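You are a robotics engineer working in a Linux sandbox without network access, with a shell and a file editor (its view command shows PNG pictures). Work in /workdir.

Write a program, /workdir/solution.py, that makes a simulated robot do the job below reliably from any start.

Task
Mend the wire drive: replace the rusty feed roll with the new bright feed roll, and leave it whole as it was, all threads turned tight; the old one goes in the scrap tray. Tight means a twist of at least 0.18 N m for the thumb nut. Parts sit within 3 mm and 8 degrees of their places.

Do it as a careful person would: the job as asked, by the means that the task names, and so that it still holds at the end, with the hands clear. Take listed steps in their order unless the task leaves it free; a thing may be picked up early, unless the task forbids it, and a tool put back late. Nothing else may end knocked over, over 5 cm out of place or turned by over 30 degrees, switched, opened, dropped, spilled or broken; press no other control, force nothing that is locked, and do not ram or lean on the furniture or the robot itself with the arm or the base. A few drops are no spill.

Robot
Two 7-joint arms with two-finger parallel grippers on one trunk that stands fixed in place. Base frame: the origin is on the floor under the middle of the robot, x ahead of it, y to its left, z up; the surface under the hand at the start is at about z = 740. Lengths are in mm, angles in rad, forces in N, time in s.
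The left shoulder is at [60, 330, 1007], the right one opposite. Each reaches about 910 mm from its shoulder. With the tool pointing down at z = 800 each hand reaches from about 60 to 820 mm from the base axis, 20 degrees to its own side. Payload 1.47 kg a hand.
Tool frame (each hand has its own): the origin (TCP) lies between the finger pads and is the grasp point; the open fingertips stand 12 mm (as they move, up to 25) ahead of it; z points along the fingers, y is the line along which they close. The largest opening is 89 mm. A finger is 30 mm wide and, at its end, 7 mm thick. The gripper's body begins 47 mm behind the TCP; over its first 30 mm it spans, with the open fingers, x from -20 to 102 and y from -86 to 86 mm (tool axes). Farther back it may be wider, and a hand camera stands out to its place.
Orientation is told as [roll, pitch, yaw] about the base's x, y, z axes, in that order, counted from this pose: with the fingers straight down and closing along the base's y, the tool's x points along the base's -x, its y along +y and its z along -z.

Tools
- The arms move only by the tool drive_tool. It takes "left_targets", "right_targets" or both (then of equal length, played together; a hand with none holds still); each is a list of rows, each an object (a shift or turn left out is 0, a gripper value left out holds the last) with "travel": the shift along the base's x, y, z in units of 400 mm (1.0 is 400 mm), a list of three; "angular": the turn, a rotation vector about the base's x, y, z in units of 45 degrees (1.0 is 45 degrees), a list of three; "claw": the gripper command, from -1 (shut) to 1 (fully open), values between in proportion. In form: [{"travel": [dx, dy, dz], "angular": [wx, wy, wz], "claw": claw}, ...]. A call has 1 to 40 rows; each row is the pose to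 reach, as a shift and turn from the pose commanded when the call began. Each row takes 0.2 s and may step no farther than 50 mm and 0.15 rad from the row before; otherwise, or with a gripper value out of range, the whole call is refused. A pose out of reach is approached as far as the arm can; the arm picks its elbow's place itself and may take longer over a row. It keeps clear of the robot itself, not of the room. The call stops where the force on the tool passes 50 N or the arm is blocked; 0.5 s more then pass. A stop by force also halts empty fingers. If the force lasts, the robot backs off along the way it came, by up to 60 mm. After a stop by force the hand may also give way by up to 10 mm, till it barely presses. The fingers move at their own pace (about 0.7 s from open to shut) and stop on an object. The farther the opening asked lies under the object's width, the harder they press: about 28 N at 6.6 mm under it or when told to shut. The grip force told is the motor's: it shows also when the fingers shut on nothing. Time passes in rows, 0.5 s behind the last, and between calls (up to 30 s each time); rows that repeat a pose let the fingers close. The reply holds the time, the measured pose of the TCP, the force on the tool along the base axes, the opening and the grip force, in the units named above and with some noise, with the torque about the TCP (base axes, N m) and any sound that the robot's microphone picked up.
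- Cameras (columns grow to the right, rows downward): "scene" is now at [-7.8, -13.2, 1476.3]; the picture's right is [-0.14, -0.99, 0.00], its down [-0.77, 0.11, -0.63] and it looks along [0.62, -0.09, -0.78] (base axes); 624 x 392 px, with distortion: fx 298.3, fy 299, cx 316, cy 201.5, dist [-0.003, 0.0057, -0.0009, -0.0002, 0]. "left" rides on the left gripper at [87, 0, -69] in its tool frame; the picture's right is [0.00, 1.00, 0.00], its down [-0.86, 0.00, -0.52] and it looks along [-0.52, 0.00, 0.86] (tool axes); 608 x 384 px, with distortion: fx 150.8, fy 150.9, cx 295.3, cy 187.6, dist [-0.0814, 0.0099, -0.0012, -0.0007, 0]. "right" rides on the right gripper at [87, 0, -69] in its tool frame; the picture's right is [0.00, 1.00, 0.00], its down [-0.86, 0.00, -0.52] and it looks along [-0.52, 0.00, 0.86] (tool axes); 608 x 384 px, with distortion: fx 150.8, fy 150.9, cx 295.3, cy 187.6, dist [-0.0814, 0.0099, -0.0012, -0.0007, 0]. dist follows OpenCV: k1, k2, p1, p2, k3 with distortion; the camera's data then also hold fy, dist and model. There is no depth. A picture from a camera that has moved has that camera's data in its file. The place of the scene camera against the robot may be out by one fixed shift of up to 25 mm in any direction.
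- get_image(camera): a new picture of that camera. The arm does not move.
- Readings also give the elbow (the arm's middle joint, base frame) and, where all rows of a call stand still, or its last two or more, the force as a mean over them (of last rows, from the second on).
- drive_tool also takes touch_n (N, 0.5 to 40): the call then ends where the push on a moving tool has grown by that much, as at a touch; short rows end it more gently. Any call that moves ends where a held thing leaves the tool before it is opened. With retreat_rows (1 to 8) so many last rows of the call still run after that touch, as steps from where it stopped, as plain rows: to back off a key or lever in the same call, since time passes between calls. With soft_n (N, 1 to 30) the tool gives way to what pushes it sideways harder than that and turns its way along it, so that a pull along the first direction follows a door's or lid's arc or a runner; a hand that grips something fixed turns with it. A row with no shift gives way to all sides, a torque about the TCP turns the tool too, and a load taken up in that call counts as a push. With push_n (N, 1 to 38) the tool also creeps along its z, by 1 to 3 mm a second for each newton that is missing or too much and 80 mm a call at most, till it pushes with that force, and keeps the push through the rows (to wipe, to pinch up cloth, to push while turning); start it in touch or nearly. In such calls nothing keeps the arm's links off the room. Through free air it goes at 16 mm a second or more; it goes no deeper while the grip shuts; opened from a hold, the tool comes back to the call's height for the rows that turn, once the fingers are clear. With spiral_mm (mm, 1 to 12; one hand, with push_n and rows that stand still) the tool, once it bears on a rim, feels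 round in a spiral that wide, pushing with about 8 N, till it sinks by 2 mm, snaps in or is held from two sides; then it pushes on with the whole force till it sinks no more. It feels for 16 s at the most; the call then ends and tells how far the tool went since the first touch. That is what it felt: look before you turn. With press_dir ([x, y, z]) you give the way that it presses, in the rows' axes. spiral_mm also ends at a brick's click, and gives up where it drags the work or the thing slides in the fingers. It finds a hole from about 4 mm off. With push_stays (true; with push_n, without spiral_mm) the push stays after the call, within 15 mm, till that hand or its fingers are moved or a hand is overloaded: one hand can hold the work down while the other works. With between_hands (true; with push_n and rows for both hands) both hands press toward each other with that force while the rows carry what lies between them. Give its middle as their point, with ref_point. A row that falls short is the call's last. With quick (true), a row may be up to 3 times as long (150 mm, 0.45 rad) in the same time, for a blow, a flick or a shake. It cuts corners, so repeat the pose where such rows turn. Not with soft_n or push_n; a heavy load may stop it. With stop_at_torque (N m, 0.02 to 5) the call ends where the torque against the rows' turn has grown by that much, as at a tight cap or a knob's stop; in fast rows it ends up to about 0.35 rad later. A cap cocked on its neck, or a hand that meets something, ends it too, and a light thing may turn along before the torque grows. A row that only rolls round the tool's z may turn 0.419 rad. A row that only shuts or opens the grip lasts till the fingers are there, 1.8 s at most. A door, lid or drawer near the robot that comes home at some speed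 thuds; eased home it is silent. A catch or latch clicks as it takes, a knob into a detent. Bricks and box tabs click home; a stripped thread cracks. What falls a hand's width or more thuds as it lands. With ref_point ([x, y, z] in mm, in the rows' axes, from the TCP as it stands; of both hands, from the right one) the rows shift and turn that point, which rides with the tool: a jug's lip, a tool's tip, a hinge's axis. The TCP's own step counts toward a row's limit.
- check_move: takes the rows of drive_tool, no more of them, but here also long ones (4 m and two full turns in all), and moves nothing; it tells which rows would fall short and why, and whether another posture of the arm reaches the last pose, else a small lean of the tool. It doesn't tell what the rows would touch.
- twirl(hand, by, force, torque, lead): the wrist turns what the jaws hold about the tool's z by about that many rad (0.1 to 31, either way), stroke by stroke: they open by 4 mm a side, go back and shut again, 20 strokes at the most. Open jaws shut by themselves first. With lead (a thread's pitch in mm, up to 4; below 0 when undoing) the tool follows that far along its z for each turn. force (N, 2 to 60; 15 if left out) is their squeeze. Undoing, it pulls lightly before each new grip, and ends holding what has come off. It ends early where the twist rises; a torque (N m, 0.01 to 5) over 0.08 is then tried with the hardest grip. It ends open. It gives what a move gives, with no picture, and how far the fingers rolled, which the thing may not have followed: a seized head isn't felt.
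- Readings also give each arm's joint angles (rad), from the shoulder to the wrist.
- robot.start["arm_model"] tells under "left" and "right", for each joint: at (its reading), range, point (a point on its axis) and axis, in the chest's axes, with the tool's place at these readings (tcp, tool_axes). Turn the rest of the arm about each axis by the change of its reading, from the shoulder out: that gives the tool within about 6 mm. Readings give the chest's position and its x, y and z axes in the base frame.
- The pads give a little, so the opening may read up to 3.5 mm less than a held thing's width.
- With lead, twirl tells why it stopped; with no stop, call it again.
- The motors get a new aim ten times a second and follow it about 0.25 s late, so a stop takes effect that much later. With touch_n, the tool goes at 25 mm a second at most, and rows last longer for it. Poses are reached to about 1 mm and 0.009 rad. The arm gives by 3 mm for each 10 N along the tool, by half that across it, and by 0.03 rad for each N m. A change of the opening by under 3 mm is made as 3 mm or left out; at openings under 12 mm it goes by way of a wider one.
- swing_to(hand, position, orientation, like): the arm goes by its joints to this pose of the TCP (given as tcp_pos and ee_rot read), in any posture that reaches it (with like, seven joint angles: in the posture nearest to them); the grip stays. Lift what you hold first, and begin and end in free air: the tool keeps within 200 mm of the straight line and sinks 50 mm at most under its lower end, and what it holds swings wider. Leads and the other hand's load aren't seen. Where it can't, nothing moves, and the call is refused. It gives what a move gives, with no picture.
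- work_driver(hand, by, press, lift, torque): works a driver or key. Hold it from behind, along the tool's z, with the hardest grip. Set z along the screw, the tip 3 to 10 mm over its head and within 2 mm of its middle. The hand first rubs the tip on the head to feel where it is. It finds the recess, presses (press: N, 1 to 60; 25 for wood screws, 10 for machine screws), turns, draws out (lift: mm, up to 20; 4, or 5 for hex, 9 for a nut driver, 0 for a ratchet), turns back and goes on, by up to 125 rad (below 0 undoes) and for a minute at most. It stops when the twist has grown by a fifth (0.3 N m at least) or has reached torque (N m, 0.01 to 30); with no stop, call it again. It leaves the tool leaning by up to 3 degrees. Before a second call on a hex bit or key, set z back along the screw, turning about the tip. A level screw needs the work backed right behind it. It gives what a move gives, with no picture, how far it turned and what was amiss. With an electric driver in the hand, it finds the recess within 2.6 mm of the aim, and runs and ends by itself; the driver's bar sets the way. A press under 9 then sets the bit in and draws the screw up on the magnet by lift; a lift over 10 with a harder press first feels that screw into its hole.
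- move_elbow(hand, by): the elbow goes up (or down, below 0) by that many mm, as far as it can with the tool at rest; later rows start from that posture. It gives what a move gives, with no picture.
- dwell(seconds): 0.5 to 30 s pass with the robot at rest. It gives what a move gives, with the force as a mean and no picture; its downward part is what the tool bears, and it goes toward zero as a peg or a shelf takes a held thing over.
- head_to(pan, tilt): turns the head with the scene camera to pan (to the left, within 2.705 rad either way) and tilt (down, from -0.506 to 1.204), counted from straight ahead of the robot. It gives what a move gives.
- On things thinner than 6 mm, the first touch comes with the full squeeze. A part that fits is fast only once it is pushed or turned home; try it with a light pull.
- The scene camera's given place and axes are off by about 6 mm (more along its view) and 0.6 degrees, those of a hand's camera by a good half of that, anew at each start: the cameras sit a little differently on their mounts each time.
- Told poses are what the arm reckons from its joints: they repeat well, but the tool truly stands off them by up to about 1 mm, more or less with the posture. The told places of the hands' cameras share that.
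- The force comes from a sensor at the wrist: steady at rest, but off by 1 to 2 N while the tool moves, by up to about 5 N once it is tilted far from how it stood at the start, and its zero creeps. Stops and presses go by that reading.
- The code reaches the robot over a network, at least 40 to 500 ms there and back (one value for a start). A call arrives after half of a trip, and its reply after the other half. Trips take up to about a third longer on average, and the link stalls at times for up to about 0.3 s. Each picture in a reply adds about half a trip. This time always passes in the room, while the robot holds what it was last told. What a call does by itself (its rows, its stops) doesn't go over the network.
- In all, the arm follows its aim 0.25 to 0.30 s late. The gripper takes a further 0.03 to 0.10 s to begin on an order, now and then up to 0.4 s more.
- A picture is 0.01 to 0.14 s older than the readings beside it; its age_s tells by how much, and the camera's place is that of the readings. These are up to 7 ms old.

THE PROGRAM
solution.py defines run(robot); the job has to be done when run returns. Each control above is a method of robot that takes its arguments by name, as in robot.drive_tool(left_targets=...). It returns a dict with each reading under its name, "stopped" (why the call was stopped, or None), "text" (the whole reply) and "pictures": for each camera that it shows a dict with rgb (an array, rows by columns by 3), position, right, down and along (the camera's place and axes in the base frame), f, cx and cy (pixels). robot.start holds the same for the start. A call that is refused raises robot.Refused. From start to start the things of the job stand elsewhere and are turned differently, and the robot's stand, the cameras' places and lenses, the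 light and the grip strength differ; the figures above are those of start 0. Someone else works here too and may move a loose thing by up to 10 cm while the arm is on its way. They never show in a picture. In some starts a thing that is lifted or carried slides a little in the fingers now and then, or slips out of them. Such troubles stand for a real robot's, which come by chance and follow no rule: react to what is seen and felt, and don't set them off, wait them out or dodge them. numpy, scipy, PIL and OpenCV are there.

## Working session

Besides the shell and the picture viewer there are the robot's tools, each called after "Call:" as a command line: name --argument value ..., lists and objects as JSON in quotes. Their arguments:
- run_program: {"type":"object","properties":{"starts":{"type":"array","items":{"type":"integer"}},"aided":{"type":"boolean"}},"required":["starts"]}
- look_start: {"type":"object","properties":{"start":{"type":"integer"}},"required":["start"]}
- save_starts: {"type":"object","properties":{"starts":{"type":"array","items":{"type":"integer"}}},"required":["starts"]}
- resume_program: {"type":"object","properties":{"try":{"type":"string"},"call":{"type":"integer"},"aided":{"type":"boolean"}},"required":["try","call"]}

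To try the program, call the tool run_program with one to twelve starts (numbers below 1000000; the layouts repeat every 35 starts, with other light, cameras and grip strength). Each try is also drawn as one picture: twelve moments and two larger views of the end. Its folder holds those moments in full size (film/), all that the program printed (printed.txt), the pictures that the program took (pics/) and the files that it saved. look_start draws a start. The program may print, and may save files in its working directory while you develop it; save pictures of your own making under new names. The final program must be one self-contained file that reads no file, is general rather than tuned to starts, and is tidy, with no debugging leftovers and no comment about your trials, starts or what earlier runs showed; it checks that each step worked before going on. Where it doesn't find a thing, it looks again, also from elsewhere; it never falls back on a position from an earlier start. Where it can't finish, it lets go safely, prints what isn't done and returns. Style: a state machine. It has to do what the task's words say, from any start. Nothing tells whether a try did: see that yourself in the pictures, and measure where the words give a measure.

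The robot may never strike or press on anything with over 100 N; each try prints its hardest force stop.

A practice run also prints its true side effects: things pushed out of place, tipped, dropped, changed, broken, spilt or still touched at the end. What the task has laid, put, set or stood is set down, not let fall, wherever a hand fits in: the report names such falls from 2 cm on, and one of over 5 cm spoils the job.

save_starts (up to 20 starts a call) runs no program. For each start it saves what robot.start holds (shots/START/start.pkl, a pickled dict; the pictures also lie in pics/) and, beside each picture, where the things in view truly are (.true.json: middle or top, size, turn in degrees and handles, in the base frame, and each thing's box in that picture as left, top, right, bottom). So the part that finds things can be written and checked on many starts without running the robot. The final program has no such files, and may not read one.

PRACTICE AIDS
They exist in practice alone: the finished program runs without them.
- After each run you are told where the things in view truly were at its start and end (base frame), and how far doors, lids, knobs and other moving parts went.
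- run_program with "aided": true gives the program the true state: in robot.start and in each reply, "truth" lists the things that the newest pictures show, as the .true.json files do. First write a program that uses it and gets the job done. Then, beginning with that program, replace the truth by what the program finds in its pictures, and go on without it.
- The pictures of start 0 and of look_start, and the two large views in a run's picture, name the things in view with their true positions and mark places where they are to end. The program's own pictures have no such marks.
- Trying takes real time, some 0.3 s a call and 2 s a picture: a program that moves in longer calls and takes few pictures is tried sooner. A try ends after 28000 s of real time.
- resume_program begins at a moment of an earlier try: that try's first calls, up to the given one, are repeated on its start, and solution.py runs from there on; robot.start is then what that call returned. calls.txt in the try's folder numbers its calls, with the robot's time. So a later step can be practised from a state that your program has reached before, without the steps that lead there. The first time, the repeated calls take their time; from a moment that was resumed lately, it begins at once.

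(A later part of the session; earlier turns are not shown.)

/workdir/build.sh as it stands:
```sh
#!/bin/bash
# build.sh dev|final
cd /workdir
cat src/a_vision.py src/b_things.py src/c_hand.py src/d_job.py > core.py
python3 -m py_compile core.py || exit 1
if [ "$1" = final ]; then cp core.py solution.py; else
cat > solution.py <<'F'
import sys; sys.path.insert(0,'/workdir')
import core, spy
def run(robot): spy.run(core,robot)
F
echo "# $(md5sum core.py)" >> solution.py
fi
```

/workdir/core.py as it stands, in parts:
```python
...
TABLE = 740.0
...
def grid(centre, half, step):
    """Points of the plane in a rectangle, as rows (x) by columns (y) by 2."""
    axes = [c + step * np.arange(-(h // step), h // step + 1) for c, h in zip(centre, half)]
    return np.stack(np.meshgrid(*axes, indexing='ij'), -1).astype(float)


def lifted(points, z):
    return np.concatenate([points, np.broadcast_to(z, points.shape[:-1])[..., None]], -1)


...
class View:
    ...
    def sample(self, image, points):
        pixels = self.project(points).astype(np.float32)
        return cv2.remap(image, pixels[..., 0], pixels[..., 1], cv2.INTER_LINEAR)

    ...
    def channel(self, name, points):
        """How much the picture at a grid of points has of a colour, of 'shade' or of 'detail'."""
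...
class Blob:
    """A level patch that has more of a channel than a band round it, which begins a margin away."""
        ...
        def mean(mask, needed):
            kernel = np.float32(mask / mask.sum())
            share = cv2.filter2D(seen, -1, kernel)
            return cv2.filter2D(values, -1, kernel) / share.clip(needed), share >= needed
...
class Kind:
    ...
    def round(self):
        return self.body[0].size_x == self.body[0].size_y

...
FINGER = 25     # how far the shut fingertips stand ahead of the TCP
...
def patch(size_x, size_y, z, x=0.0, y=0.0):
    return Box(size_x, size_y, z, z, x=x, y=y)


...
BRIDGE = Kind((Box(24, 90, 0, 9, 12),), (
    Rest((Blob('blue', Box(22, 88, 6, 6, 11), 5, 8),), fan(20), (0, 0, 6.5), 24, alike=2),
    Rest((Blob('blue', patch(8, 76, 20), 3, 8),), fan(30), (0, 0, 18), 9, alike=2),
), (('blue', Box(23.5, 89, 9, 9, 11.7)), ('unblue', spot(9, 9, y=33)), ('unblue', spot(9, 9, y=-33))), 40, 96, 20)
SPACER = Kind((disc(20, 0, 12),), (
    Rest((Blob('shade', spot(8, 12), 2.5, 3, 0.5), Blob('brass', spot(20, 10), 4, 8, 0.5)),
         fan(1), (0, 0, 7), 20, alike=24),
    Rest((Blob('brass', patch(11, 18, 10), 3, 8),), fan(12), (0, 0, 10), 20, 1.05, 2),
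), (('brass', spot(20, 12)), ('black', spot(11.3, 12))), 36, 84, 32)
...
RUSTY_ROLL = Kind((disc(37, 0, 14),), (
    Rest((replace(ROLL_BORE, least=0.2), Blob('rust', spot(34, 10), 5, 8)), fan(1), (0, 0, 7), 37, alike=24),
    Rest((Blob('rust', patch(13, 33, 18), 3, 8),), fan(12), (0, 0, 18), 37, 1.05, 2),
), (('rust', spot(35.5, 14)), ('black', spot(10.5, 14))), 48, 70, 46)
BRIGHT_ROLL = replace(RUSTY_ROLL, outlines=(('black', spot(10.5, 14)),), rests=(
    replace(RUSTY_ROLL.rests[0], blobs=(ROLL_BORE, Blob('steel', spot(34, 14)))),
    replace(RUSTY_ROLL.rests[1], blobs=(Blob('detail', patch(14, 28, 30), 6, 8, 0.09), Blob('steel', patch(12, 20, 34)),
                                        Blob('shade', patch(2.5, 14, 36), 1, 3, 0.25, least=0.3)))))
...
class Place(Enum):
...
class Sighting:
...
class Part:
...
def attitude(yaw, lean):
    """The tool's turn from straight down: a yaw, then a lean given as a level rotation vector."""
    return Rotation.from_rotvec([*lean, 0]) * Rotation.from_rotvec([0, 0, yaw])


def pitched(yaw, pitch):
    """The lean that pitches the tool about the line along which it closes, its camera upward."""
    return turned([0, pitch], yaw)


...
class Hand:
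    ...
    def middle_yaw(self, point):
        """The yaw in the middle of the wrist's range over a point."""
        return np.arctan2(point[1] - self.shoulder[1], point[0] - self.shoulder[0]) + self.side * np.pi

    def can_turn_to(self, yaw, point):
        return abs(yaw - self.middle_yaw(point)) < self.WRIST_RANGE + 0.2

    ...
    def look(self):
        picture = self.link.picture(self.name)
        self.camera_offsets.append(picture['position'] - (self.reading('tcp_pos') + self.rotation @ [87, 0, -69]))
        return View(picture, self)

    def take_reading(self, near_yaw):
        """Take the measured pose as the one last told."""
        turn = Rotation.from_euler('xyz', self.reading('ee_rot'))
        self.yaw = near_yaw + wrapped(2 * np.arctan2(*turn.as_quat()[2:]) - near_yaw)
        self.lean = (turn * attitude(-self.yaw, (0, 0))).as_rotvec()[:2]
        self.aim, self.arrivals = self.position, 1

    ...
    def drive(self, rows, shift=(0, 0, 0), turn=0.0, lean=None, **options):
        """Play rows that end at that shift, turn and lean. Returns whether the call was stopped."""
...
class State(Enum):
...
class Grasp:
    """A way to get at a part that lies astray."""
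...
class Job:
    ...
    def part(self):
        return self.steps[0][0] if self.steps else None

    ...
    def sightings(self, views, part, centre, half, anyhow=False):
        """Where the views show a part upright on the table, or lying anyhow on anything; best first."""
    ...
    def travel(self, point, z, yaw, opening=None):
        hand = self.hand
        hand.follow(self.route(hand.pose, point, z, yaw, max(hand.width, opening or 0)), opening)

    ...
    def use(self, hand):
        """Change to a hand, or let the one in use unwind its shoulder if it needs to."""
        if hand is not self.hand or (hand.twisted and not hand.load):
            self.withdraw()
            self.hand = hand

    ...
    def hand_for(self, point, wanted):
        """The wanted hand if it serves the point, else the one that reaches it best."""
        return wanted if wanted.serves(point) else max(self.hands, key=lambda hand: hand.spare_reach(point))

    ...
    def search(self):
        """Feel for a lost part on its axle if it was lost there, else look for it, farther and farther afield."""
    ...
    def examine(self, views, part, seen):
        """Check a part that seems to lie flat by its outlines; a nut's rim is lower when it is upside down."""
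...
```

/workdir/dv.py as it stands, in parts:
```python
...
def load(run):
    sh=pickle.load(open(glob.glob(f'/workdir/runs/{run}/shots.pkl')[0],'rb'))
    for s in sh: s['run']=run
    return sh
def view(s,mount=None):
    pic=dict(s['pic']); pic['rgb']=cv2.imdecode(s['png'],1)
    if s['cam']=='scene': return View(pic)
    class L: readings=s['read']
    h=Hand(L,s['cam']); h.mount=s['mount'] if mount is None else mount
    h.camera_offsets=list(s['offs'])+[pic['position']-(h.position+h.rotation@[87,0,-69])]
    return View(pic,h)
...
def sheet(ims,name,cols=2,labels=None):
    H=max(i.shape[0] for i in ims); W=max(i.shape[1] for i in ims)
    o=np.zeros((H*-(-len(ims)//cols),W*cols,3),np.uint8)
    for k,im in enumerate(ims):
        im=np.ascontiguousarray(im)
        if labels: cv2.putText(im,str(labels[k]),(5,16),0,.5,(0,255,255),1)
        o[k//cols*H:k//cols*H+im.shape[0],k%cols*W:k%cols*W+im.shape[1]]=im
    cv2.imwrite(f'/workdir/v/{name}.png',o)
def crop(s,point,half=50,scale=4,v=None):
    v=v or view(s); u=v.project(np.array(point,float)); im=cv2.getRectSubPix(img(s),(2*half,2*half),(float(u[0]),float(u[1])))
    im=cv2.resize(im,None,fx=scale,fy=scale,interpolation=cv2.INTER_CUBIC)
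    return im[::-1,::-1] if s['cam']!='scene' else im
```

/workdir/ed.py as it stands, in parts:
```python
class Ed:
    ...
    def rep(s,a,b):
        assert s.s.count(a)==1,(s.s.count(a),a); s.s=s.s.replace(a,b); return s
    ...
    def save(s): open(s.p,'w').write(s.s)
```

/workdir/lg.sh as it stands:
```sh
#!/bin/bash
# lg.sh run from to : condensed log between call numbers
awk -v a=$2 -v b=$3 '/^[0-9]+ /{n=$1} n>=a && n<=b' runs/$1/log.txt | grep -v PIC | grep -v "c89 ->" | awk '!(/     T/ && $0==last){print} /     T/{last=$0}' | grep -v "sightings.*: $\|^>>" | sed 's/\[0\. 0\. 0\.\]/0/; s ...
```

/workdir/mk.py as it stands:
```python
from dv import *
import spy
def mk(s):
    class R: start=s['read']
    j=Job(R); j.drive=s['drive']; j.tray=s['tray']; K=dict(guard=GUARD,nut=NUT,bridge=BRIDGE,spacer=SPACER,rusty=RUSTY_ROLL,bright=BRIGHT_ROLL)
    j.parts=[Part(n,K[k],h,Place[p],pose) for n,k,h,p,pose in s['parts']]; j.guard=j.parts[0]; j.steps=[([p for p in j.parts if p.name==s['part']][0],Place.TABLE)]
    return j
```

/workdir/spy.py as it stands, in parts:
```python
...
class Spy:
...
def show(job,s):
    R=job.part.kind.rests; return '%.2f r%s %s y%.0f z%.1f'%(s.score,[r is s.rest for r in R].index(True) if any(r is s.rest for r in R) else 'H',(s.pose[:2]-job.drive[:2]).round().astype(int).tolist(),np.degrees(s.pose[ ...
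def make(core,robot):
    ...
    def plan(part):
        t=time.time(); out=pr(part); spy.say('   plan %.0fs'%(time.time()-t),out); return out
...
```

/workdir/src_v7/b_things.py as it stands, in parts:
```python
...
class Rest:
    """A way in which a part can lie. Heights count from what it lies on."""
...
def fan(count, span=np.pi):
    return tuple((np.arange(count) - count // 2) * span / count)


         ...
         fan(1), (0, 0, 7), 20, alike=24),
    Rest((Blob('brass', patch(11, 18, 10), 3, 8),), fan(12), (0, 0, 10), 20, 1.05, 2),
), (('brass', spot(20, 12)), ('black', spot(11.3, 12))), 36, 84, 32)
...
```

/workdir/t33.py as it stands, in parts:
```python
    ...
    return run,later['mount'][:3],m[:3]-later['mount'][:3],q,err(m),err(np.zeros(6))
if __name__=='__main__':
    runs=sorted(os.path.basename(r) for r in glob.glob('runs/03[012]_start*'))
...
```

```bash
cd /workdir && cat > res1.py <<'F'
"""experiment: resumed in the middle; state rebuilt from the truth, then only the search runs"""
import sys; sys.path.insert(0,'/workdir')
import core, spy, numpy as np, pickle
from core import *
def run(robot):
    sp,job=spy.make(core,robot)
    job.drive=np.array([618.,0,0]); job.tray=np.array([588.,-260,0]); L=job.hands[0]; job.hands[1].parked=True
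    L.take_reading(1.57)
    if not L.can_turn_to(L.yaw,L.aim): L.take_reading(L.middle_yaw(L.aim))
    new=Part('new roll',BRIGHT_ROLL,(0,-33),Place.FITTED); bridge=Part('axle bridge',BRIDGE,(0,0)); spacer=Part('spacer',SPACER,(0,-33),Place.LOST,np.array([537.,52,0]))
    job.parts=[job.guard,*job.nuts,bridge,spacer,Part('sound roll',BRIGHT_ROLL,(0,33)),Part('its spacer',SPACER,(0,33)),Part('rusty roll',RUSTY_ROLL,(0,-33),Place.TRAY),new]
    job.steps=[(spacer,Place.FITTED)]
    L.look(); T=sp.truth; print([(o['name'],o.get('centre'),o['yaw'],o.get('tilt')) for o in T])
    job.travel((520,50),TABLE+200,L.yaw,89); L.look(); T=T+sp.truth
    def pose(o): return np.array([*o['centre'][:2],np.radians(o['yaw']+90)])
    nuts={tuple(np.round(o['centre'],-1)):o for o in T if 'nut' in o['name']}
    for p,o in zip(job.nuts,nuts.values()): p.place,p.pose=Place.TABLE,pose(o)
    for p,k in ((job.guard,'guard'),(bridge,'bridge')): p.place,p.pose=Place.TABLE,pose([o for o in T if k in o['name']][0])
    try: print(job.search(),spacer.place,spacer.pose)
    finally: pickle.dump(sp.shots,open('shots.pkl','wb'))
F
cat > solution.py <<'F'
import sys; sys.path.insert(0,'/workdir')
import res1
def run(robot): res1.run(robot)
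F
```

```text
(no output)
```

Call:
resume_program --try "041_start2029" --call 269 --aided true

```text
start 2029: the program ran to its end; ended at 632 s after 52 calls; force stops 0; side effects: none; picture: runs/043_start2029/film.png
truly, at the start (base frame, mm): bright feed roll middle [618.0, 33.0, 817.0], turned -90.0 degrees; bright feed roll middle [628.0, 186.0, 747.0], turned 98.0 degrees; axle bridge middle [618.0, 0.0, 841.0], turned -90.0 degrees; thumb nut middle [618.0, 33.0, 853.0], turned -90.0 degrees; thumb nut middle [618.0, -33.0, 853.0], turned -90.0 degrees; finger guard middle [610.0, 0.0, 865.0], turned -90.0 degrees; rusty feed roll middle [618.0, -33.0, 817.0], turned -90.0 degrees; scrap top [588.0, -260.0, 744.0], turned -90.0 degrees
truly, at the end (base frame, mm): bright feed roll middle [618.0, 33.0, 817.0], turned -90.0 degrees; brass spacer middle [618.0, 33.0, 830.0], turned -90.0 degrees; bright feed roll middle [619.0, -33.0, 817.0], turned 143.0 degrees; brass spacer middle [514.0, 88.0, 749.0], turned -96.0 degrees; axle bridge middle [537.0, 225.0, 744.0], turned -90.0 degrees; thumb nut middle [493.0, 120.0, 747.0], turned -118.0 degrees; thumb nut middle [494.0, -119.0, 747.0], turned -171.0 degrees; finger guard middle [365.0, 0.0, 763.0], turned -84.0 degrees; rusty feed roll middle [588.0, -261.0, 751.0], turned 6.0 degrees; scrap top [588.0, -260.0, 744.0], turned -90.0 degrees; leaflet middle [867.0, -5.0, 873.0], turned -93.0 degrees; scrap tray middle [588.0, -260.0, 755.0], turned -90.0 degrees
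[('bright feed roll', [618.0, 33.0, 817.0], -90.0, 0), ('brass spacer', [618.0, 33.0, 830.0], -90.0, 0), ('bright feed roll', [619.0, -33.0, 817.0], 143.0, 0), ('brass spacer', [514.0, 88.0, 749.0], -96.0, 90), ('axle bridge', [537.0, 225.0, 744.0], -90.0, 0), ('thumb nut', [493.0, 120.0, 747.0], -118.0, 0), ('thumb nut', [494.0, -119.0, 747.0], -171.0, 0), ('finger guard', [365.0, 0.0, 763.0], -84.0, 47), ('rusty feed roll', [588.0, -261.0, 751.0], 6.0, 0), ('scrap', None, -90.0, None), ('leaflet', [867.0, -5.0, 873.0], -93.0, 0), ('scrap tray', [588.0, -260.0, 755.0], -90.0, 0)]
  seen 52 0.60 r1 [-105, 88] y-15 z0.0 ASTRAY
State.NEXT Place.ASTRAY [513.    88.    -0.26]
```

```bash
cd /workdir && ./lg.sh 043_start2029 0 60 | grep -v "^[0-9]" ; cat > t36.py <<'F'
from mk import *
sh=load('043_start2029')
print([(i,s['n'],np.round(s['pic']['position']).tolist()) for i,s in enumerate(sh)])
F
python3 t36.py
```

```text
 T [('brass ', [618.0, 33.0, 830.0], -90.0, 0), ('brass ', [514.0, 88.0, 749.0], -96.0, 90)]
## SEARCH spacer
 sightings 2s: 0.73 r1 [-105, 88] y0 z0.0 | 0.69 r0 [-105, 82] y0 z0.0
 sightings 0s: 0.60 r1 [-105, 88] y-15 z0.0 | 0.58 r0 [-105, 84] y0 z0.0
 sightings 3s: 0.69 r1 [-104, 88] y0 z0.0 | 0.69 r0 [-104, 82] y0 z0.0
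 T [('brass ', [514.0, 88.0, 749.0], -96.0, 90)]
 T [('brass ', [618.0, 33.0, 830.0], -90.0, 0), ('brass ', [514.0, 88.0, 749.0], -96.0, 90)]
 sightings 2s: 0.78 r1 [-106, 86] y-15 z0.0 | 0.59 r0 [-110, 88] y0 z0.0
 T [('brass ', [514.0, 88.0, 749.0], -96.0, 90)]
 T [('brass ', [618.0, 33.0, 830.0], -90.0, 0), ('brass ', [514.0, 88.0, 749.0], -96.0, 90)]
 sightings 2s: 0.73 r1 [-104, 90] y0 z0.0 | 0.65 r0 [-104, 86] y0 z0.0
 seen 0.60 r1 [-105, 88] y-15 z0.0 ASTRAY
[(0, 1, [454.0, 23.0, 1010.0]), (1, 4, [435.0, 29.0, 1009.0]), (2, 6, [533.0, -21.0, 999.0]), (3, 8, [638.0, -83.0, 999.0]), (4, 10, [701.0, 22.0, 999.0]), (5, 12, [595.0, 85.0, 999.0]), (6, 14, [514.0, 137.0, 1009.0]), (7, 16, [620.0, 74.0, 1009.0]), (8, 18, [558.0, -31.0, 1010.0]), (9, 20, [452.0, 30.0, 1009.0]), (10, 22, [429.0, 64.0, 907.0]), (11, 24, [537.0, 5.0, 907.0]), (12, 26, [594.0, 114.0, 906.0]), (13, 28, [486.0, 172.0, 907.0]), (14, 30, [549.0, 85.0, 1009.0]), (15, 32, [652.0, 18.0, 1010.0]), (16, 34, [586.0, -85.0, 1010.0]), (17, 36, [482.0, -18.0, 1009.0]), (18, 38, [261.0, 7.0, 1010.0]), (19, 40, [342.0, -86.0, 1010.0]), (20, 42, [434.0, -5.0, 1009.0]), (21, 44, [352.0, 86.0, 1010.0]), (22, 46, [514.0, 338.0, 1009.0]), (23, 48, [635.0, 324.0, 1009.0]), (24, 50, [621.0, 203.0, 1010.0]), (25, 52, [499.0, 217.0, 1009.0])]
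```

```bash
cd /workdir && cat > t36.py <<'F'
from mk import *
sh=load('043_start2029')
P=[514,88,750]
ims=[crop(sh[i],P,18,8) for i in range(6,14)]
for i in range(10,14):
    v=view(sh[i]); pl=lifted(grid(P[:2],(22,22),0.5),750.)
    ch=v.channel('brass',pl); ims.append(cv2.resize(np.uint8(np.dstack([ch]*3)*255),(288,288)))
    pts=lifted(grid(P[:2],(4,8),2),750.); rgb=v.sample(v.rgb,pts); t=rgb.sum(-1)+.1
    f=np.stack([(rgb[...,0]-rgb[...,1])/t,(rgb[...,2]-rgb[...,1])/t,np.log(t/3.1)],-1).reshape(-1,3)
    print(i,np.percentile(f,[10,50,90],axis=0).T.round(2).tolist(),v.channel('brass',pts).mean())
sheet(ims,'a',4)
F
python3 t36.py
```

```text
10 [[0.06, 0.09, 0.1], [-0.2, -0.18, -0.14], [-0.9, -0.65, -0.41]] 0.5540219
11 [[0.03, 0.08, 0.1], [-0.21, -0.18, -0.13], [-0.9, -0.67, 0.02]] 0.5751593
12 [[0.05, 0.08, 0.09], [-0.21, -0.18, -0.14], [-0.95, -0.74, -0.13]] 0.5916303
13 [[0.07, 0.08, 0.09], [-0.2, -0.18, -0.15], [-0.66, -0.46, -0.23]] 0.6908761
```

View /workdir/v/a.png

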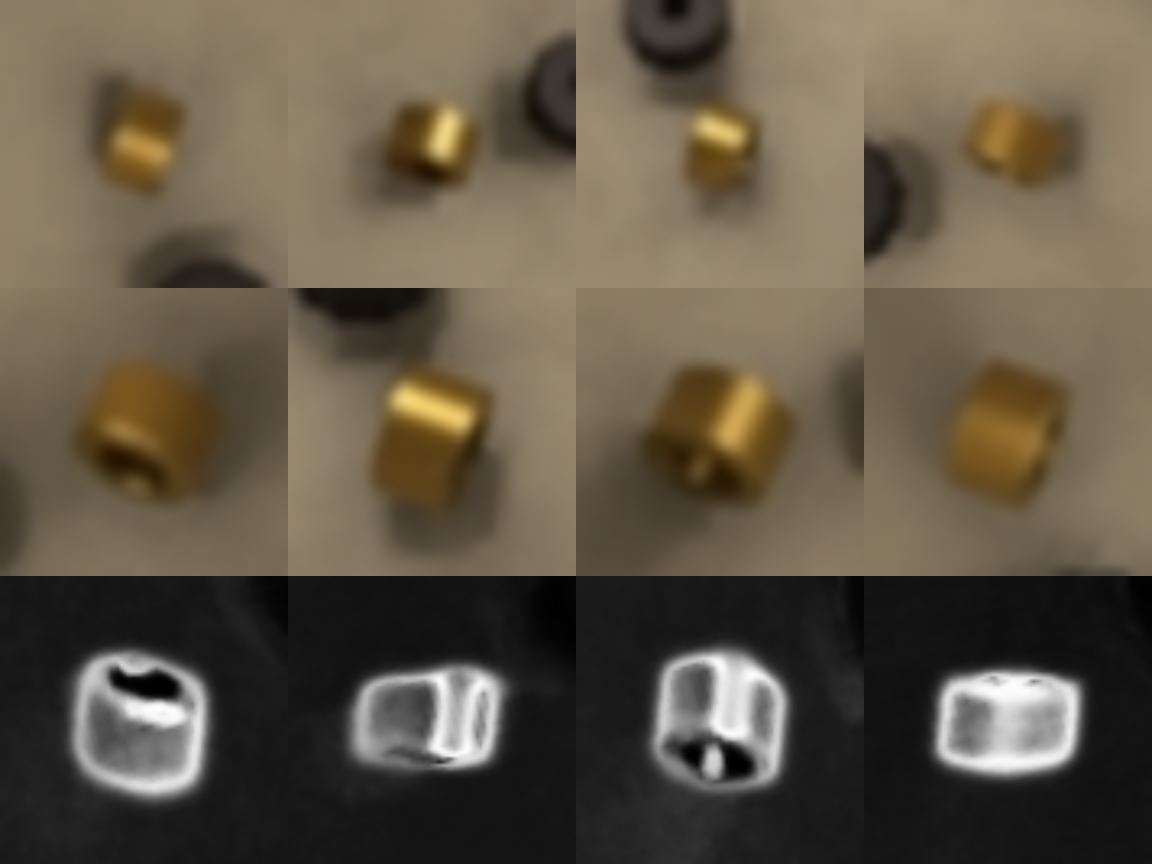

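```bash
cd /workdir && nproc && cat > t37.py <<'F'
from mk import *
from multiprocessing import Pool
import os
KEY={'guard':'guard','nut':'nut','bridge':'bridge','spacer':'spacer'}
def groups(run):
    sh=[s for s in load(run) if s.get('state')=='search' and s['cam']!='scene']
    out=[]
    if not sh or 'parts' not in sh[0] or len(sh[0]['parts'][0])!=5: return out
    for i in range(0,len(sh)-3,4):
        g=sh[i:i+4]; P=np.array([s['pic']['position'] for s in g])
        if np.ptp(P[:,2])>5 or not g[0].get('truth') or len({s['cam'] for s in g})>1: continue
        name=g[0]['part']; key='rusty' if 'rusty' in name else 'bright' if 'new' in name else name.split()[-1]
        mid=P.mean(0)
        for o in [o for s in g for o in s['truth'] or () if key in o['name'] and o.get('centre') and 'tilt' in o]:
            if gap(o['centre'],mid)<15 and mid[2]<1000: out.append((run,g,key,o)); break
    return out
if __name__=='__main__':
    runs=sorted(p.split('/')[-2] for p in glob.glob('/workdir/runs/*/shots.pkl'))
    G=[]
    for r in runs:
        try: G+=groups(r)
        except Exception as e: print(r,repr(e))
    pickle.dump(G,open('t37.pkl','wb'))
    print(Counter((k,round((o['tilt'] or 0)/30)*30) for _,_,k,o in G))
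F
python3 t37.py
```

```text
2
Counter({('bridge', 0): 42, ('nut', 0): 32, ('guard', 0): 24, ('spacer', 0): 10, ('bright', 0): 10, ('nut', 180): 5, ('spacer', 90): 4, ('guard', 150): 4, ('guard', 60): 4, ('bridge', 90): 3, ('bridge', 180): 2, ('rusty', 0): 1, ('bright', 30): 1, ('guard', 180): 1, ('nut', 150): 1, ('spacer', 180): 1, ('nut', 90): 1})
```

```bash
cd /workdir && cat > t38.py <<'F'
from mk import *
from multiprocessing import Pool
G=pickle.load(open('t37.pkl','rb'))
only=sys.argv[1:]
def one(a):
    run,g,key,o=a
    j=mk(g[0]); vs=[view(s) for s in g]; p=j.part
    F=[j.examine(vs,p,s) for s in j.sightings(vs,p,np.array([*o['centre'][:2],0.]),35,True)[:3]]
    F.sort(key=lambda s:-s.score)
    return key,o['tilt'],run,g[0]['n'],(np.array(o['centre'])-[*j.drive[:2],740]).round().tolist(),[spy.show(j,s) for s in F[:2]],F[0].score if F else 0
if __name__=='__main__':
    R=Pool(2).map(one,[a for a in G if not only or a[2] in only])
    for r in sorted(R,key=lambda r:(r[0],r[1])):
        if only or r[-1]<0.85: print(*r[:-1])
F
timeout 550 python3 t38.py; python3 t38.py spacer
```

```text
guard 57 029_start78 453 [-70.0, -29.0, 26.0] ['0.74 r1 [-73, -32] y-180 z0.0', '0.62 r0 [-83, -29] y2 z-6.2']
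guard 180 028_start71 150 [-149.0, 144.0, 25.0] ['0.74 r3 [-149, 144] y-169 z0.0']
spacer 90 025_start72 300 [-83.0, -29.0, 9.0] ['0.68 r1 [-83, -29] y-15 z0.0', '0.47 r0 [-83, -30] y-90 z-1.3']
spacer 90 025_start72 330 [-78.0, -24.0, 9.0] ['0.68 r1 [-78, -24] y0 z0.0', '0.49 r0 [-79, -25] y-15 z-0.9']
spacer 90 025_start72 440 [-78.0, -24.0, 9.0] ['0.68 r1 [-80, -24] y-15 z0.0', '0.49 r0 [-79, -25] y-15 z-1.6']
spacer 90 043_start2029 22 [-104.0, 88.0, 9.0] ['0.61 r1 [-104, 88] y-15 z0.0', '0.44 r0 [-106, 84] y0 z0.0']
spacer 0 025_start70 233 [-108.0, -31.0, 6.0] ['1.34 r0 [-108, -31] y-90 z-0.2', '0.51 r1 [-104, -31] y-180 z0.0']
spacer 0 025_start70 259 [-140.0, 180.0, 6.0] ['1.06 r0 [-140, 180] y-109 z-0.2', '0.33 r1 [-134, 180] y-184 z0.0']
spacer 0 025_start76 329 [-106.0, -32.0, 6.0] ['1.28 r0 [-106, -32] y-90 z-0.4', '0.50 r1 [-106, -28] y-90 z0.0']
spacer 0 025_start76 367 [-140.0, 120.0, 6.0] ['1.03 r0 [-140, 120] y-109 z-0.4', '0.34 r1 [-134, 120] y-184 z0.0']
spacer 0 029_start70 203 [-77.0, -38.0, 6.0] ['1.45 r0 [-77, -39] y-90 z-0.4', '0.59 r1 [-73, -38] y-180 z0.0']
spacer 0 029_start73 203 [-40.0, -37.0, 66.0] ['1.47 r0 [-41, -36] y-270 z59.1', '0.65 r1 [-41, -39] y-270 z60.0']
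spacer 0 029_start73 229 [-216.0, -113.0, 6.0] ['1.41 r0 [-216, -112] y-262 z-1.1', '0.56 r1 [-218, -115] y-307 z0.0']
spacer 0 029_start78 203 [-99.0, -34.0, 6.0] ['1.35 r0 [-100, -34] y-91 z-0.7', '0.59 r1 [-95, -34] y-181 z0.0']
spacer 0 029_start79 203 [-98.0, -30.0, 6.0] ['1.24 r0 [-101, -32] y-90 z-0.3', '0.49 r1 [-100, -36] y-90 z0.0']
spacer 0 029_start81 201 [-97.0, 177.0, 6.0] ['0.95 r0 [-98, 178] y-90 z-0.3']
spacer 90 025_start72 300 [-83.0, -29.0, 9.0] ['0.68 r1 [-83, -29] y-15 z0.0', '0.47 r0 [-83, -30] y-90 z-1.3']
spacer 90 025_start72 330 [-78.0, -24.0, 9.0] ['0.68 r1 [-78, -24] y0 z0.0', '0.49 r0 [-79, -25] y-15 z-0.9']
spacer 90 025_start72 440 [-78.0, -24.0, 9.0] ['0.68 r1 [-80, -24] y-15 z0.0', '0.49 r0 [-79, -25] y-15 z-1.6']
spacer 90 043_start2029 22 [-104.0, 88.0, 9.0] ['0.61 r1 [-104, 88] y-15 z0.0', '0.44 r0 [-106, 84] y0 z0.0']
spacer 180 029_start80 268 [-121.0, -29.0, 6.0] ['1.45 r0 [-123, -27] y-269 z-0.8', '0.59 r1 [-123, -31] y-269 z0.0']
```

```bash
cd /workdir && for f in runs/0[2-4]*/log.txt; do awk -v r=$(basename $(dirname $f)) '/^## SEARCH/{p=$3" "$4} /^   seen/{ if ($2<0.85) print r,p,$0}' $f; done | cut -c1-110 | tail -60
cat > t39.py <<'F'
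from mk import *
from multiprocessing import Pool
K=replace(SPACER,rests=(SPACER.rests[0],replace(SPACER.rests[1],blobs=(Blob('brass', patch(11, 18, 10), 3, 8, 0.5),))))
def groups(run):
    sh=[s for s in load(run) if s.get('state')=='search' and s['cam']!='scene']
    if not sh or 'parts' not in sh[0] or len(sh[0]['parts'][0])!=5: return []
    out=[]
    for i in range(0,len(sh)-3,4):
        g=sh[i:i+4]; P=np.array([s['pic']['position'] for s in g])
        pl={p[0]:p[3] for p in g[0]['parts']}
        if np.ptp(P[:,2])<5 and gap(P.mean(0),g[0]['drive'])<130 and pl['axle bridge'] not in('DRIVE','FITTED') and g[0]['mount'].any(): out.append(g)
    return out[:2]
def one(g):
    j=mk(g[0]); vs=[view(s) for s in g]
    p=Part('x',K,(0,0),Place.LOST,j.drive.copy()); j.steps=[(p,Place.TABLE)]
    F=j.sightings(vs,p,j.drive,150,True)
    return g[0]['run'],g[0]['n'],g[0]['part'],round(g[0]['pic']['position'][2]),[spy.show(j,s) for s in F[:3] if s.score>0.4]
if __name__=='__main__':
    runs=sorted(p.split('/')[-2] for p in glob.glob('/workdir/runs/*/shots.pkl'))
    G=[g for r in runs for g in groups(r)]
    print(len(G))
    for r in Pool(2).map(one,G):
        if r[-1]: print(*r)
F
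timeout 550 python3 t39.py
```

```text
024_start70 left thumb    seen 0.74 r0 [1, -33] y187 z104.9 ASTRAY
024_start70 left thumb    seen 0.70 r0 [-65, -76] y-23 z-0.7 ASTRAY
024_start70 left thumb    seen 0.59 r0 [9, 56] y-23 z67.0 ASTRAY
024_start70 left thumb    seen 0.83 r0 [17, 10] y-23 z67.0 ASTRAY
024_start70 left thumb    seen 0.57 r1 [17, -2] y-8 z60.0 ASTRAY
024_start71 finger guard    seen 0.67 r2 [-124, -5] y-15 z6.0 ASTRAY
024_start71 finger guard    seen 0.66 r1 [57, 68] y-255 z60.0 ASTRAY
024_start71 finger guard    seen 0.57 r2 [-246, -88] y-270 z6.0 ASTRAY
024_start71 finger guard    seen 0.67 r1 [57, 68] y105 z60.0 ASTRAY
024_start71 finger guard    seen 0.51 r1 [29, -83] y120 z95.0 ASTRAY
024_start72 left thumb    seen 0.79 r1 [-73, 42] y192 z0.0 ASTRAY
024_start74 right thumb    seen 0.62 r0 [-124, 121] y142 z-0.8 ASTRAY
024_start74 right thumb    seen 0.64 r0 [11, 55] y142 z67.0 ASTRAY
024_start74 right thumb    seen 0.55 r0 [17, -10] y142 z67.0 ASTRAY
024_start74 right thumb    seen 0.57 r0 [-3, -103] y142 z67.0 ASTRAY
024_start74 right thumb    seen 0.58 r0 [81, -2] y142 z74.0 ASTRAY
024_start74 right thumb    seen 0.51 r0 [95, -6] y142 z60.0 ASTRAY
024_start75 new roll    seen 0.79 r0 [-200, -112] y-90 z3.1 ASTRAY
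024_start75 new roll    seen 0.84 r0 [-230, -29] y-90 z6.0 ASTRAY
024_start75 new roll    seen 0.76 r0 [-230, -31] y-90 z6.0 ASTRAY
024_start75 new roll    seen 0.80 r0 [-124, -134] y-90 z1.5 ASTRAY
024_start75 new roll    seen 0.79 r0 [-230, -29] y-90 z3.3 TABLE
024_start75 new roll    seen 0.56 r0 [-122, 124] y-90 z0.0 ASTRAY
024_start75 new roll    seen 0.55 r0 [-114, 154] y-90 z0.0 ASTRAY
024_start75 new roll    seen 0.57 r0 [-117, 141] y-90 z-5.0 ASTRAY
024_start75 new roll    seen 0.53 r0 [73, 48] y-90 z95.0 ASTRAY
024_start75 new roll    seen 0.58 r0 [15, -44] y-90 z116.0 ASTRAY
024_start75 new roll    seen 0.51 r0 [-124, -136] y-90 z6.0 ASTRAY
025_start72 spacer     seen 0.68 r1 [-83, -29] y-15 z6.0 ASTRAY
025_start74 axle bridge    seen 0.74 r0 [-78, 78] y-11 z-0.8 ASTRAY
025_start75 axle bridge    seen 0.71 r0 [-82, 1] y-181 z-0.6 ASTRAY
028_start71 finger guard    seen 0.75 r3 [-148, 143] y-169 z0.0 ASTRAY
028_start71 finger guard    seen 0.84 r1 [-81, 176] y-170 z0.0 ASTRAY
029_start78 finger guard    seen 0.74 r1 [-73, -30] y-180 z0.0 ASTRAY
032_start189 new roll    seen 0.78 r1 [99, -42] y45 z88.0 ASTRAY
032_start189 new roll    seen 0.80 r1 [103, -12] y-0 z60.0 ASTRAY
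032_start189 new roll    seen 0.74 r1 [97, -45] y-15 z78.0 ASTRAY
032_start189 new roll    seen 0.63 r1 [103, -12] y-0 z60.0 ASTRAY
032_start189 new roll    seen 0.57 r1 [83, 210] y-30 z0.0 ASTRAY
038_start1047 axle bridge    seen 0.69 r0 [-154, -6] y9 z0.0 ASTRAY
043_start2029 spacer     seen 0.60 r1 [-105, 88] y-15 z0.0 ASTRAY
73
025_start70 225 spacer 1009 ['1.41 r0 [-108, -30] y-0 z0.0', '0.88 r1 [-106, -30] y45 z0.0']
025_start70 233 spacer 907 ['1.32 r0 [-108, -30] y-0 z0.0', '0.71 r1 [-104, -30] y-0 z0.0']
025_start72 292 spacer 1009 ['1.02 r1 [-82, -30] y-15 z0.0', '0.64 r0 [-84, -34] y0 z0.0']
025_start72 300 spacer 930 ['0.95 r1 [-84, -30] y-15 z0.0', '0.60 r0 [-86, -34] y0 z0.0']
025_start76 321 spacer 1009 ['1.42 r0 [-106, -32] y-0 z0.0', '0.83 r1 [-102, -32] y-0 z0.0']
026_start72 150 axle bridge 1009 ['0.43 r0 [9, 54] y0 z70.0', '0.41 r1 [15, 58] y0 z70.0']
027_start72 143 axle bridge 1010 ['0.41 r1 [15, 56] y0 z70.0', '0.40 r0 [9, 54] y0 z70.0']
029_start70 195 spacer 1009 ['1.48 r0 [-78, -38] y0 z0.0', '0.92 r1 [-74, -42] y-45 z0.0']
029_start70 203 spacer 945 ['1.42 r0 [-78, -38] y0 z0.0', '0.82 r1 [-74, -36] y45 z0.0']
029_start73 195 spacer 1008 ['1.50 r0 [-41, -36] y0 z60.0', '1.01 r1 [-41, -38] y75 z60.0']
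029_start73 203 spacer 961 ['1.48 r0 [-41, -36] y0 z60.0', '0.93 r1 [-41, -40] y-90 z60.0']
029_start78 195 spacer 1009 ['1.37 r0 [-100, -34] y-0 z0.0', '1.01 r1 [-98, -34] y15 z0.0']
029_start78 203 spacer 906 ['1.41 r0 [-100, -34] y-0 z0.0', '0.84 r1 [-96, -34] y-0 z0.0']
029_start79 195 spacer 1009 ['1.36 r0 [-100, -32] y-0 z0.0', '0.92 r1 [-98, -32] y-0 z0.0']
029_start79 203 spacer 906 ['1.29 r0 [-100, -32] y-0 z0.0', '0.68 r1 [-96, -32] y-0 z0.0']
029_start80 260 spacer 1008 ['1.40 r0 [-122, -28] y-0 z0.0', '1.06 r1 [-122, -28] y75 z0.0']
029_start80 268 spacer 895 ['1.43 r0 [-122, -28] y-0 z0.0', '0.85 r1 [-120, -30] y-45 z0.0']
029_start81 234 axle bridge 907 ['0.41 r1 [7, 62] y-45 z70.0']
030_start142 199 spacer 1009 ['1.37 r0 [-96, -34] y0 z0.0', '0.97 r1 [-94, -34] y15 z0.0']
030_start142 207 spacer 906 ['1.33 r0 [-96, -34] y0 z0.0', '0.74 r1 [-92, -34] y0 z0.0', '0.59 r1 [11, 60] y-90 z70.0']
030_start146 158 spacer 1010 ['1.24 r0 [-104, 10] y0 z0.0', '0.89 r1 [-100, 12] y45 z0.0']
030_start146 166 spacer 906 ['1.31 r0 [-104, 10] y0 z0.0', '0.69 r1 [-104, 14] y-90 z0.0']
030_start148 164 spacer 906 ['1.34 r0 [-110, -64] y-0 z0.0', '0.77 r1 [-106, -64] y-0 z0.0']
031_start154 272 axle bridge 892 ['0.47 r0 [-15, 34] y0 z84.0']
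031_start158 201 spacer 1010 ['1.37 r0 [-110, -50] y-0 z0.0', '0.98 r1 [-108, -50] y-0 z0.0']
031_start158 209 spacer 906 ['1.38 r0 [-110, -50] y-0 z0.0', '0.77 r1 [-106, -50] y-0 z0.0']
037_start1036 153 spacer 1010 ['1.43 r0 [-110, -34] y-0 z0.0', '0.90 r1 [-106, -34] y-0 z0.0']
037_start1036 161 spacer 897 ['1.29 r0 [-110, -32] y-0 z0.0', '0.67 r1 [-110, -28] y-90 z0.0']
043_start2029 14 spacer 1009 ['1.03 r1 [-104, 88] y0 z0.0', '0.68 r0 [-104, 82] y0 z0.0']
043_start2029 30 spacer 1009 ['0.97 r1 [-104, 88] y0 z0.0', '0.69 r0 [-104, 82] y0 z0.0']
```

```bash
cd /workdir && python3 - <<'F'
from ed import Ed
Ed('src/b_things.py').rep("Rest((Blob('brass', patch(11, 18, 10), 3, 8),), fan(12)","Rest((Blob('brass', patch(11, 18, 10), 3, 8, 0.5),), fan(12)").save()
import cv2,numpy as np
n=['190_left','203_left','216_right','226_right','238_right','243_right']
im=[cv2.imread('runs/041_start2029/pics/%s.png'%x) for x in n]
cv2.imwrite('v/a.png',np.vstack([np.hstack(im[i:i+2]) for i in (0,2,4)]))
F
diff src/b_things.py src_v7/b_things.py; sed -n 166,190p runs/041_start2029/calls.txt | tr '\n' ';'
```

```text
166 346.9 s drive_tool;167 347.1 s get_image;168 351.2 s drive_tool;169 354.8 s drive_tool;170 356.6 s drive_tool;171 359.9 s drive_tool;172 366.0 s drive_tool;173 368.5 s drive_tool;174 369.7 s drive_tool;175 373.4 s drive_tool;176 375.0 s swing_to;177 378.3 s drive_tool;178 378.5 s get_image;179 379.9 s drive_tool;180 381.8 s drive_tool;181 383.3 s drive_tool;182 385.8 s drive_tool;183 387.2 s drive_tool;184 391.0 s drive_tool;185 392.2 s drive_tool;186 395.6 s drive_tool;187 395.9 s get_image;188 398.4 s drive_tool;189 398.6 s get_image;190 401.1 s drive_tool;Traceback (most recent call last):
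  File "<stdin>", line 2, in <module>
  File "/workdir/ed.py", line 2, in __init__
    def __init__(s,p): s.p='/workdir/src/'+p; s.s=open(s.p).read()
                                                  ~~~~^^^^^
FileNotFoundError: [Errno 2] No such file or directory: '/workdir/src/src/b_things.py'
```

View /workdir/v/a.png

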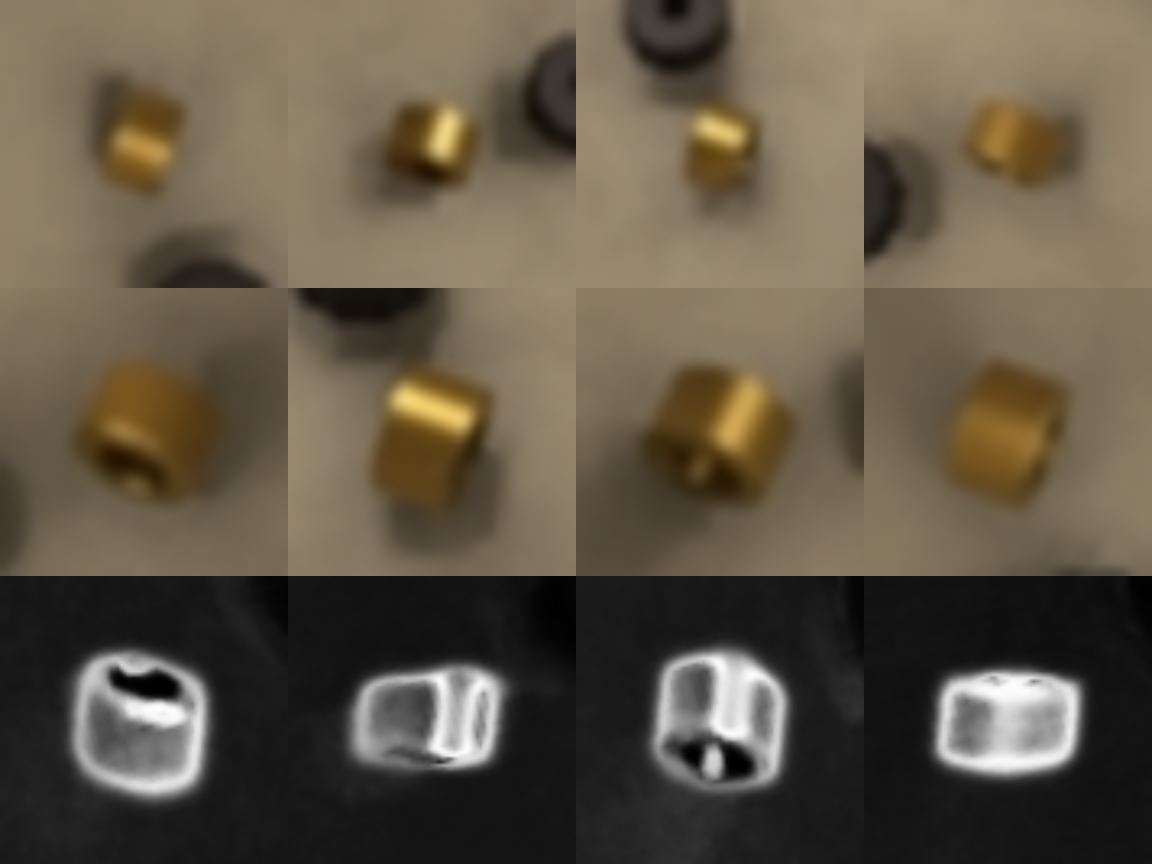

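```bash
cd /workdir && python3 - <<'F'
from ed import Ed
Ed('b_things.py').rep("Rest((Blob('brass', patch(11, 18, 10), 3, 8),), fan(12)","Rest((Blob('brass', patch(11, 18, 10), 3, 8, 0.5),), fan(12)").save()
import cv2,numpy as np
n=['190_left','216_right','226_right','243_right']
im=[cv2.imread('runs/041_start2029/pics/%s.png'%x) for x in n]
cv2.imwrite('v/a.png',np.vstack([np.hstack(im[i:i+2]) for i in (0,2)]))
F
diff src/b_things.py src_v7/b_things.py
```

```text
95c95
<     Rest((Blob('brass', patch(11, 18, 10), 3, 8, 0.5),), fan(12), (0, 0, 10), 20, 1.05, 2),
---
>     Rest((Blob('brass', patch(11, 18, 10), 3, 8),), fan(12), (0, 0, 10), 20, 1.05, 2),
```

View /workdir/v/a.png

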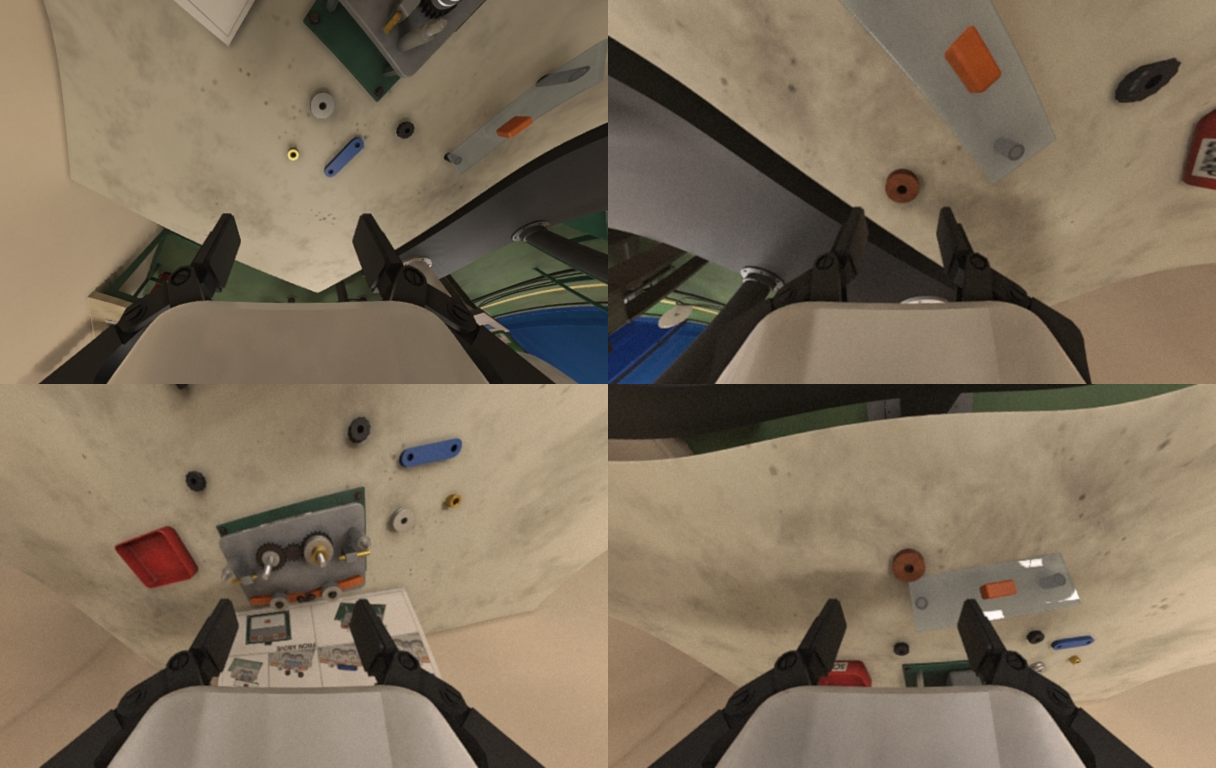

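```bash
cd /workdir && for f in runs/0[2-4]*/log.txt; do awk -v r=$(basename $(dirname $f)) '/^## SEARCH/{p=$3" "$4} /^   seen/{ if (p ~ /roll/ && $3=="r1") print r,p,$0}' $f; done | cut -c1-110 | tail; cat put.py; ./build.sh dev; cat > solution.py <<'F'
import sys; sys.path.insert(0,'/workdir')
import res1
def run(robot): res1.run(robot)
# b
F
```

```text
032_start189 new roll    seen 0.78 r1 [99, -42] y45 z88.0 ASTRAY
032_start189 new roll    seen 0.90 r1 [97, -45] y-15 z78.0 ASTRAY
032_start189 new roll    seen 0.80 r1 [103, -12] y-0 z60.0 ASTRAY
032_start189 new roll    seen 0.74 r1 [97, -45] y-15 z78.0 ASTRAY
032_start189 new roll    seen 0.63 r1 [103, -12] y-0 z60.0 ASTRAY
032_start189 new roll    seen 0.57 r1 [83, 210] y-30 z0.0 ASTRAY
032_start189 new roll    seen 0.85 r1 [97, -8] y-0 z74.0 ASTRAY
"""experiment: a part is let go at a chosen awkward place"""
import sys; sys.path.insert(0,'/workdir')
import core, spy, numpy as np
from core import *
def run(robot):
    rng=np.random.default_rng(int(abs(robot.start['left_tcp_pos'][0]*1000+robot.start['right_tcp_pos'][1]*77))%100000+SEED)
    def prepare(sp,job):
        lay=job.lay; nxt=job.next; done=set()
        def mylay():
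            p=job.part; hand=job.hand
            key=[k for k in SPOTS if k in p.name]
            if p in done or not key: return lay()
            done.add(p); L=SPOTS[key[0]]; x,y,a=L[rng.integers(len(L))]
            pose=np.append(job.drive[:2]+turned([x,y],job.drive[2]),0); yaw=job.drive[2]+hand.side*QUARTER+a*hand.side
            job.bring(pose,TABLE+130,yaw); hand.feel_to(TABLE+62,3)
            print('PUT',p.name,x,y,a,sp.n,hand.position[2])
            hand.grip(hand.width+9) if False else hand.link.call('drive_tool',**{hand.name+'_targets':[row(opening=hand.width+9)]})
            raise Dropped('put')
        def mynext():
            if job.part.name==STOP[0] and job.goal.name==STOP[1] or sp.n>CALLS: job.steps.clear(); return State.FINISH
            return nxt()
        job.lay=mylay; job.next=mynext
    spy.run(core,robot,prepare)
```

Call:
resume_program --try "041_start2029" --call 269 --aided true

```text
start 2029: the program ran to its end; ended at 594 s after 28 calls; force stops 0; side effects: none; picture: runs/044_start2029/film.png
truly, at the start (base frame, mm): bright feed roll middle [618.0, 33.0, 817.0], turned -90.0 degrees; bright feed roll middle [628.0, 186.0, 747.0], turned 98.0 degrees; axle bridge middle [618.0, 0.0, 841.0], turned -90.0 degrees; thumb nut middle [618.0, 33.0, 853.0], turned -90.0 degrees; thumb nut middle [618.0, -33.0, 853.0], turned -90.0 degrees; finger guard middle [610.0, 0.0, 865.0], turned -90.0 degrees; rusty feed roll middle [618.0, -33.0, 817.0], turned -90.0 degrees; scrap top [588.0, -260.0, 744.0], turned -90.0 degrees
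truly, at the end (base frame, mm): bright feed roll middle [618.0, 33.0, 817.0], turned -90.0 degrees; brass spacer middle [618.0, 33.0, 830.0], turned -90.0 degrees; bright feed roll middle [619.0, -33.0, 817.0], turned 143.0 degrees; brass spacer middle [514.0, 88.0, 749.0], turned -96.0 degrees; axle bridge middle [537.0, 225.0, 744.0], turned -90.0 degrees; thumb nut middle [493.0, 120.0, 747.0], turned -118.0 degrees; thumb nut middle [494.0, -119.0, 747.0], turned -171.0 degrees; finger guard middle [365.0, 0.0, 763.0], turned -84.0 degrees; rusty feed roll middle [588.0, -261.0, 751.0], turned 6.0 degrees; scrap top [588.0, -260.0, 744.0], turned -90.0 degrees; leaflet middle [867.0, -5.0, 873.0], turned -93.0 degrees; scrap tray middle [588.0, -260.0, 755.0], turned -90.0 degrees
[('bright feed roll', [618.0, 33.0, 817.0], -90.0, 0), ('brass spacer', [618.0, 33.0, 830.0], -90.0, 0), ('bright feed roll', [619.0, -33.0, 817.0], 143.0, 0), ('brass spacer', [514.0, 88.0, 749.0], -96.0, 90), ('axle bridge', [537.0, 225.0, 744.0], -90.0, 0), ('thumb nut', [493.0, 120.0, 747.0], -118.0, 0), ('thumb nut', [494.0, -119.0, 747.0], -171.0, 0), ('finger guard', [365.0, 0.0, 763.0], -84.0, 47), ('rusty feed roll', [588.0, -261.0, 751.0], 6.0, 0), ('scrap', None, -90.0, None), ('leaflet', [867.0, -5.0, 873.0], -93.0, 0), ('scrap tray', [588.0, -260.0, 755.0], -90.0, 0)]
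  seen 28 0.90 r1 [-105, 88] y-15 z0.0 ASTRAY
State.NEXT Place.ASTRAY [513.    88.    -0.26]
```

```bash
cd /workdir && cat > edge.py <<'F'
"""experiment: each roll is stood on its edge on the table; the program has to cope"""
import sys; sys.path.insert(0,'/workdir')
import core, spy, numpy as np
from core import *
def run(robot):
    def prepare(sp,job):
        nxt=job.next; plan=job.plan_rescue; done=set(); staged=[]
        def myplan(part):
            if not staged: return plan(part)
            staged.clear(); yaw=job.hand.middle_yaw(part.pose)-1.3*job.hand.side; pitch=-0.4
            tcp=np.append(part.pose[:2],TABLE+9.5)+attitude(yaw,pitched(yaw,pitch)).apply([0,0,FINGER-1])
            return Grasp(0,tcp,yaw,pitch,55,1.45)
        def mynext():
            p=job.part
            if p.name=='spacer' and job.goal is Place.FITTED or sp.n>420: job.steps.clear(); return State.FINISH
            if p.name=='rusty roll' and job.goal is Place.TRAY and p not in done: job.steps.insert(0,(p,Place.TABLE))
            p=job.part
            if 'roll' in p.name and p.place is Place.TABLE and p not in done and (p.name=='rusty roll' or job.goal is Place.FITTED):
                done.add(p); staged.append(1); p.seen=Sighting(1,p.kind.upright,p.pose,TABLE); job.use(job.hand_for(p.pose,job.hand))
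                if p.name=='rusty roll': job.steps.pop(0)
                print('STAGE',p.name,sp.n); return State.RESCUE
            return nxt()
        job.plan_rescue=myplan; job.next=mynext
    spy.run(core,robot,prepare)
F
cat > solution.py <<'F'
import sys; sys.path.insert(0,'/workdir')
import edge
def run(robot): edge.run(robot)
F
```

```text
(no output)
```

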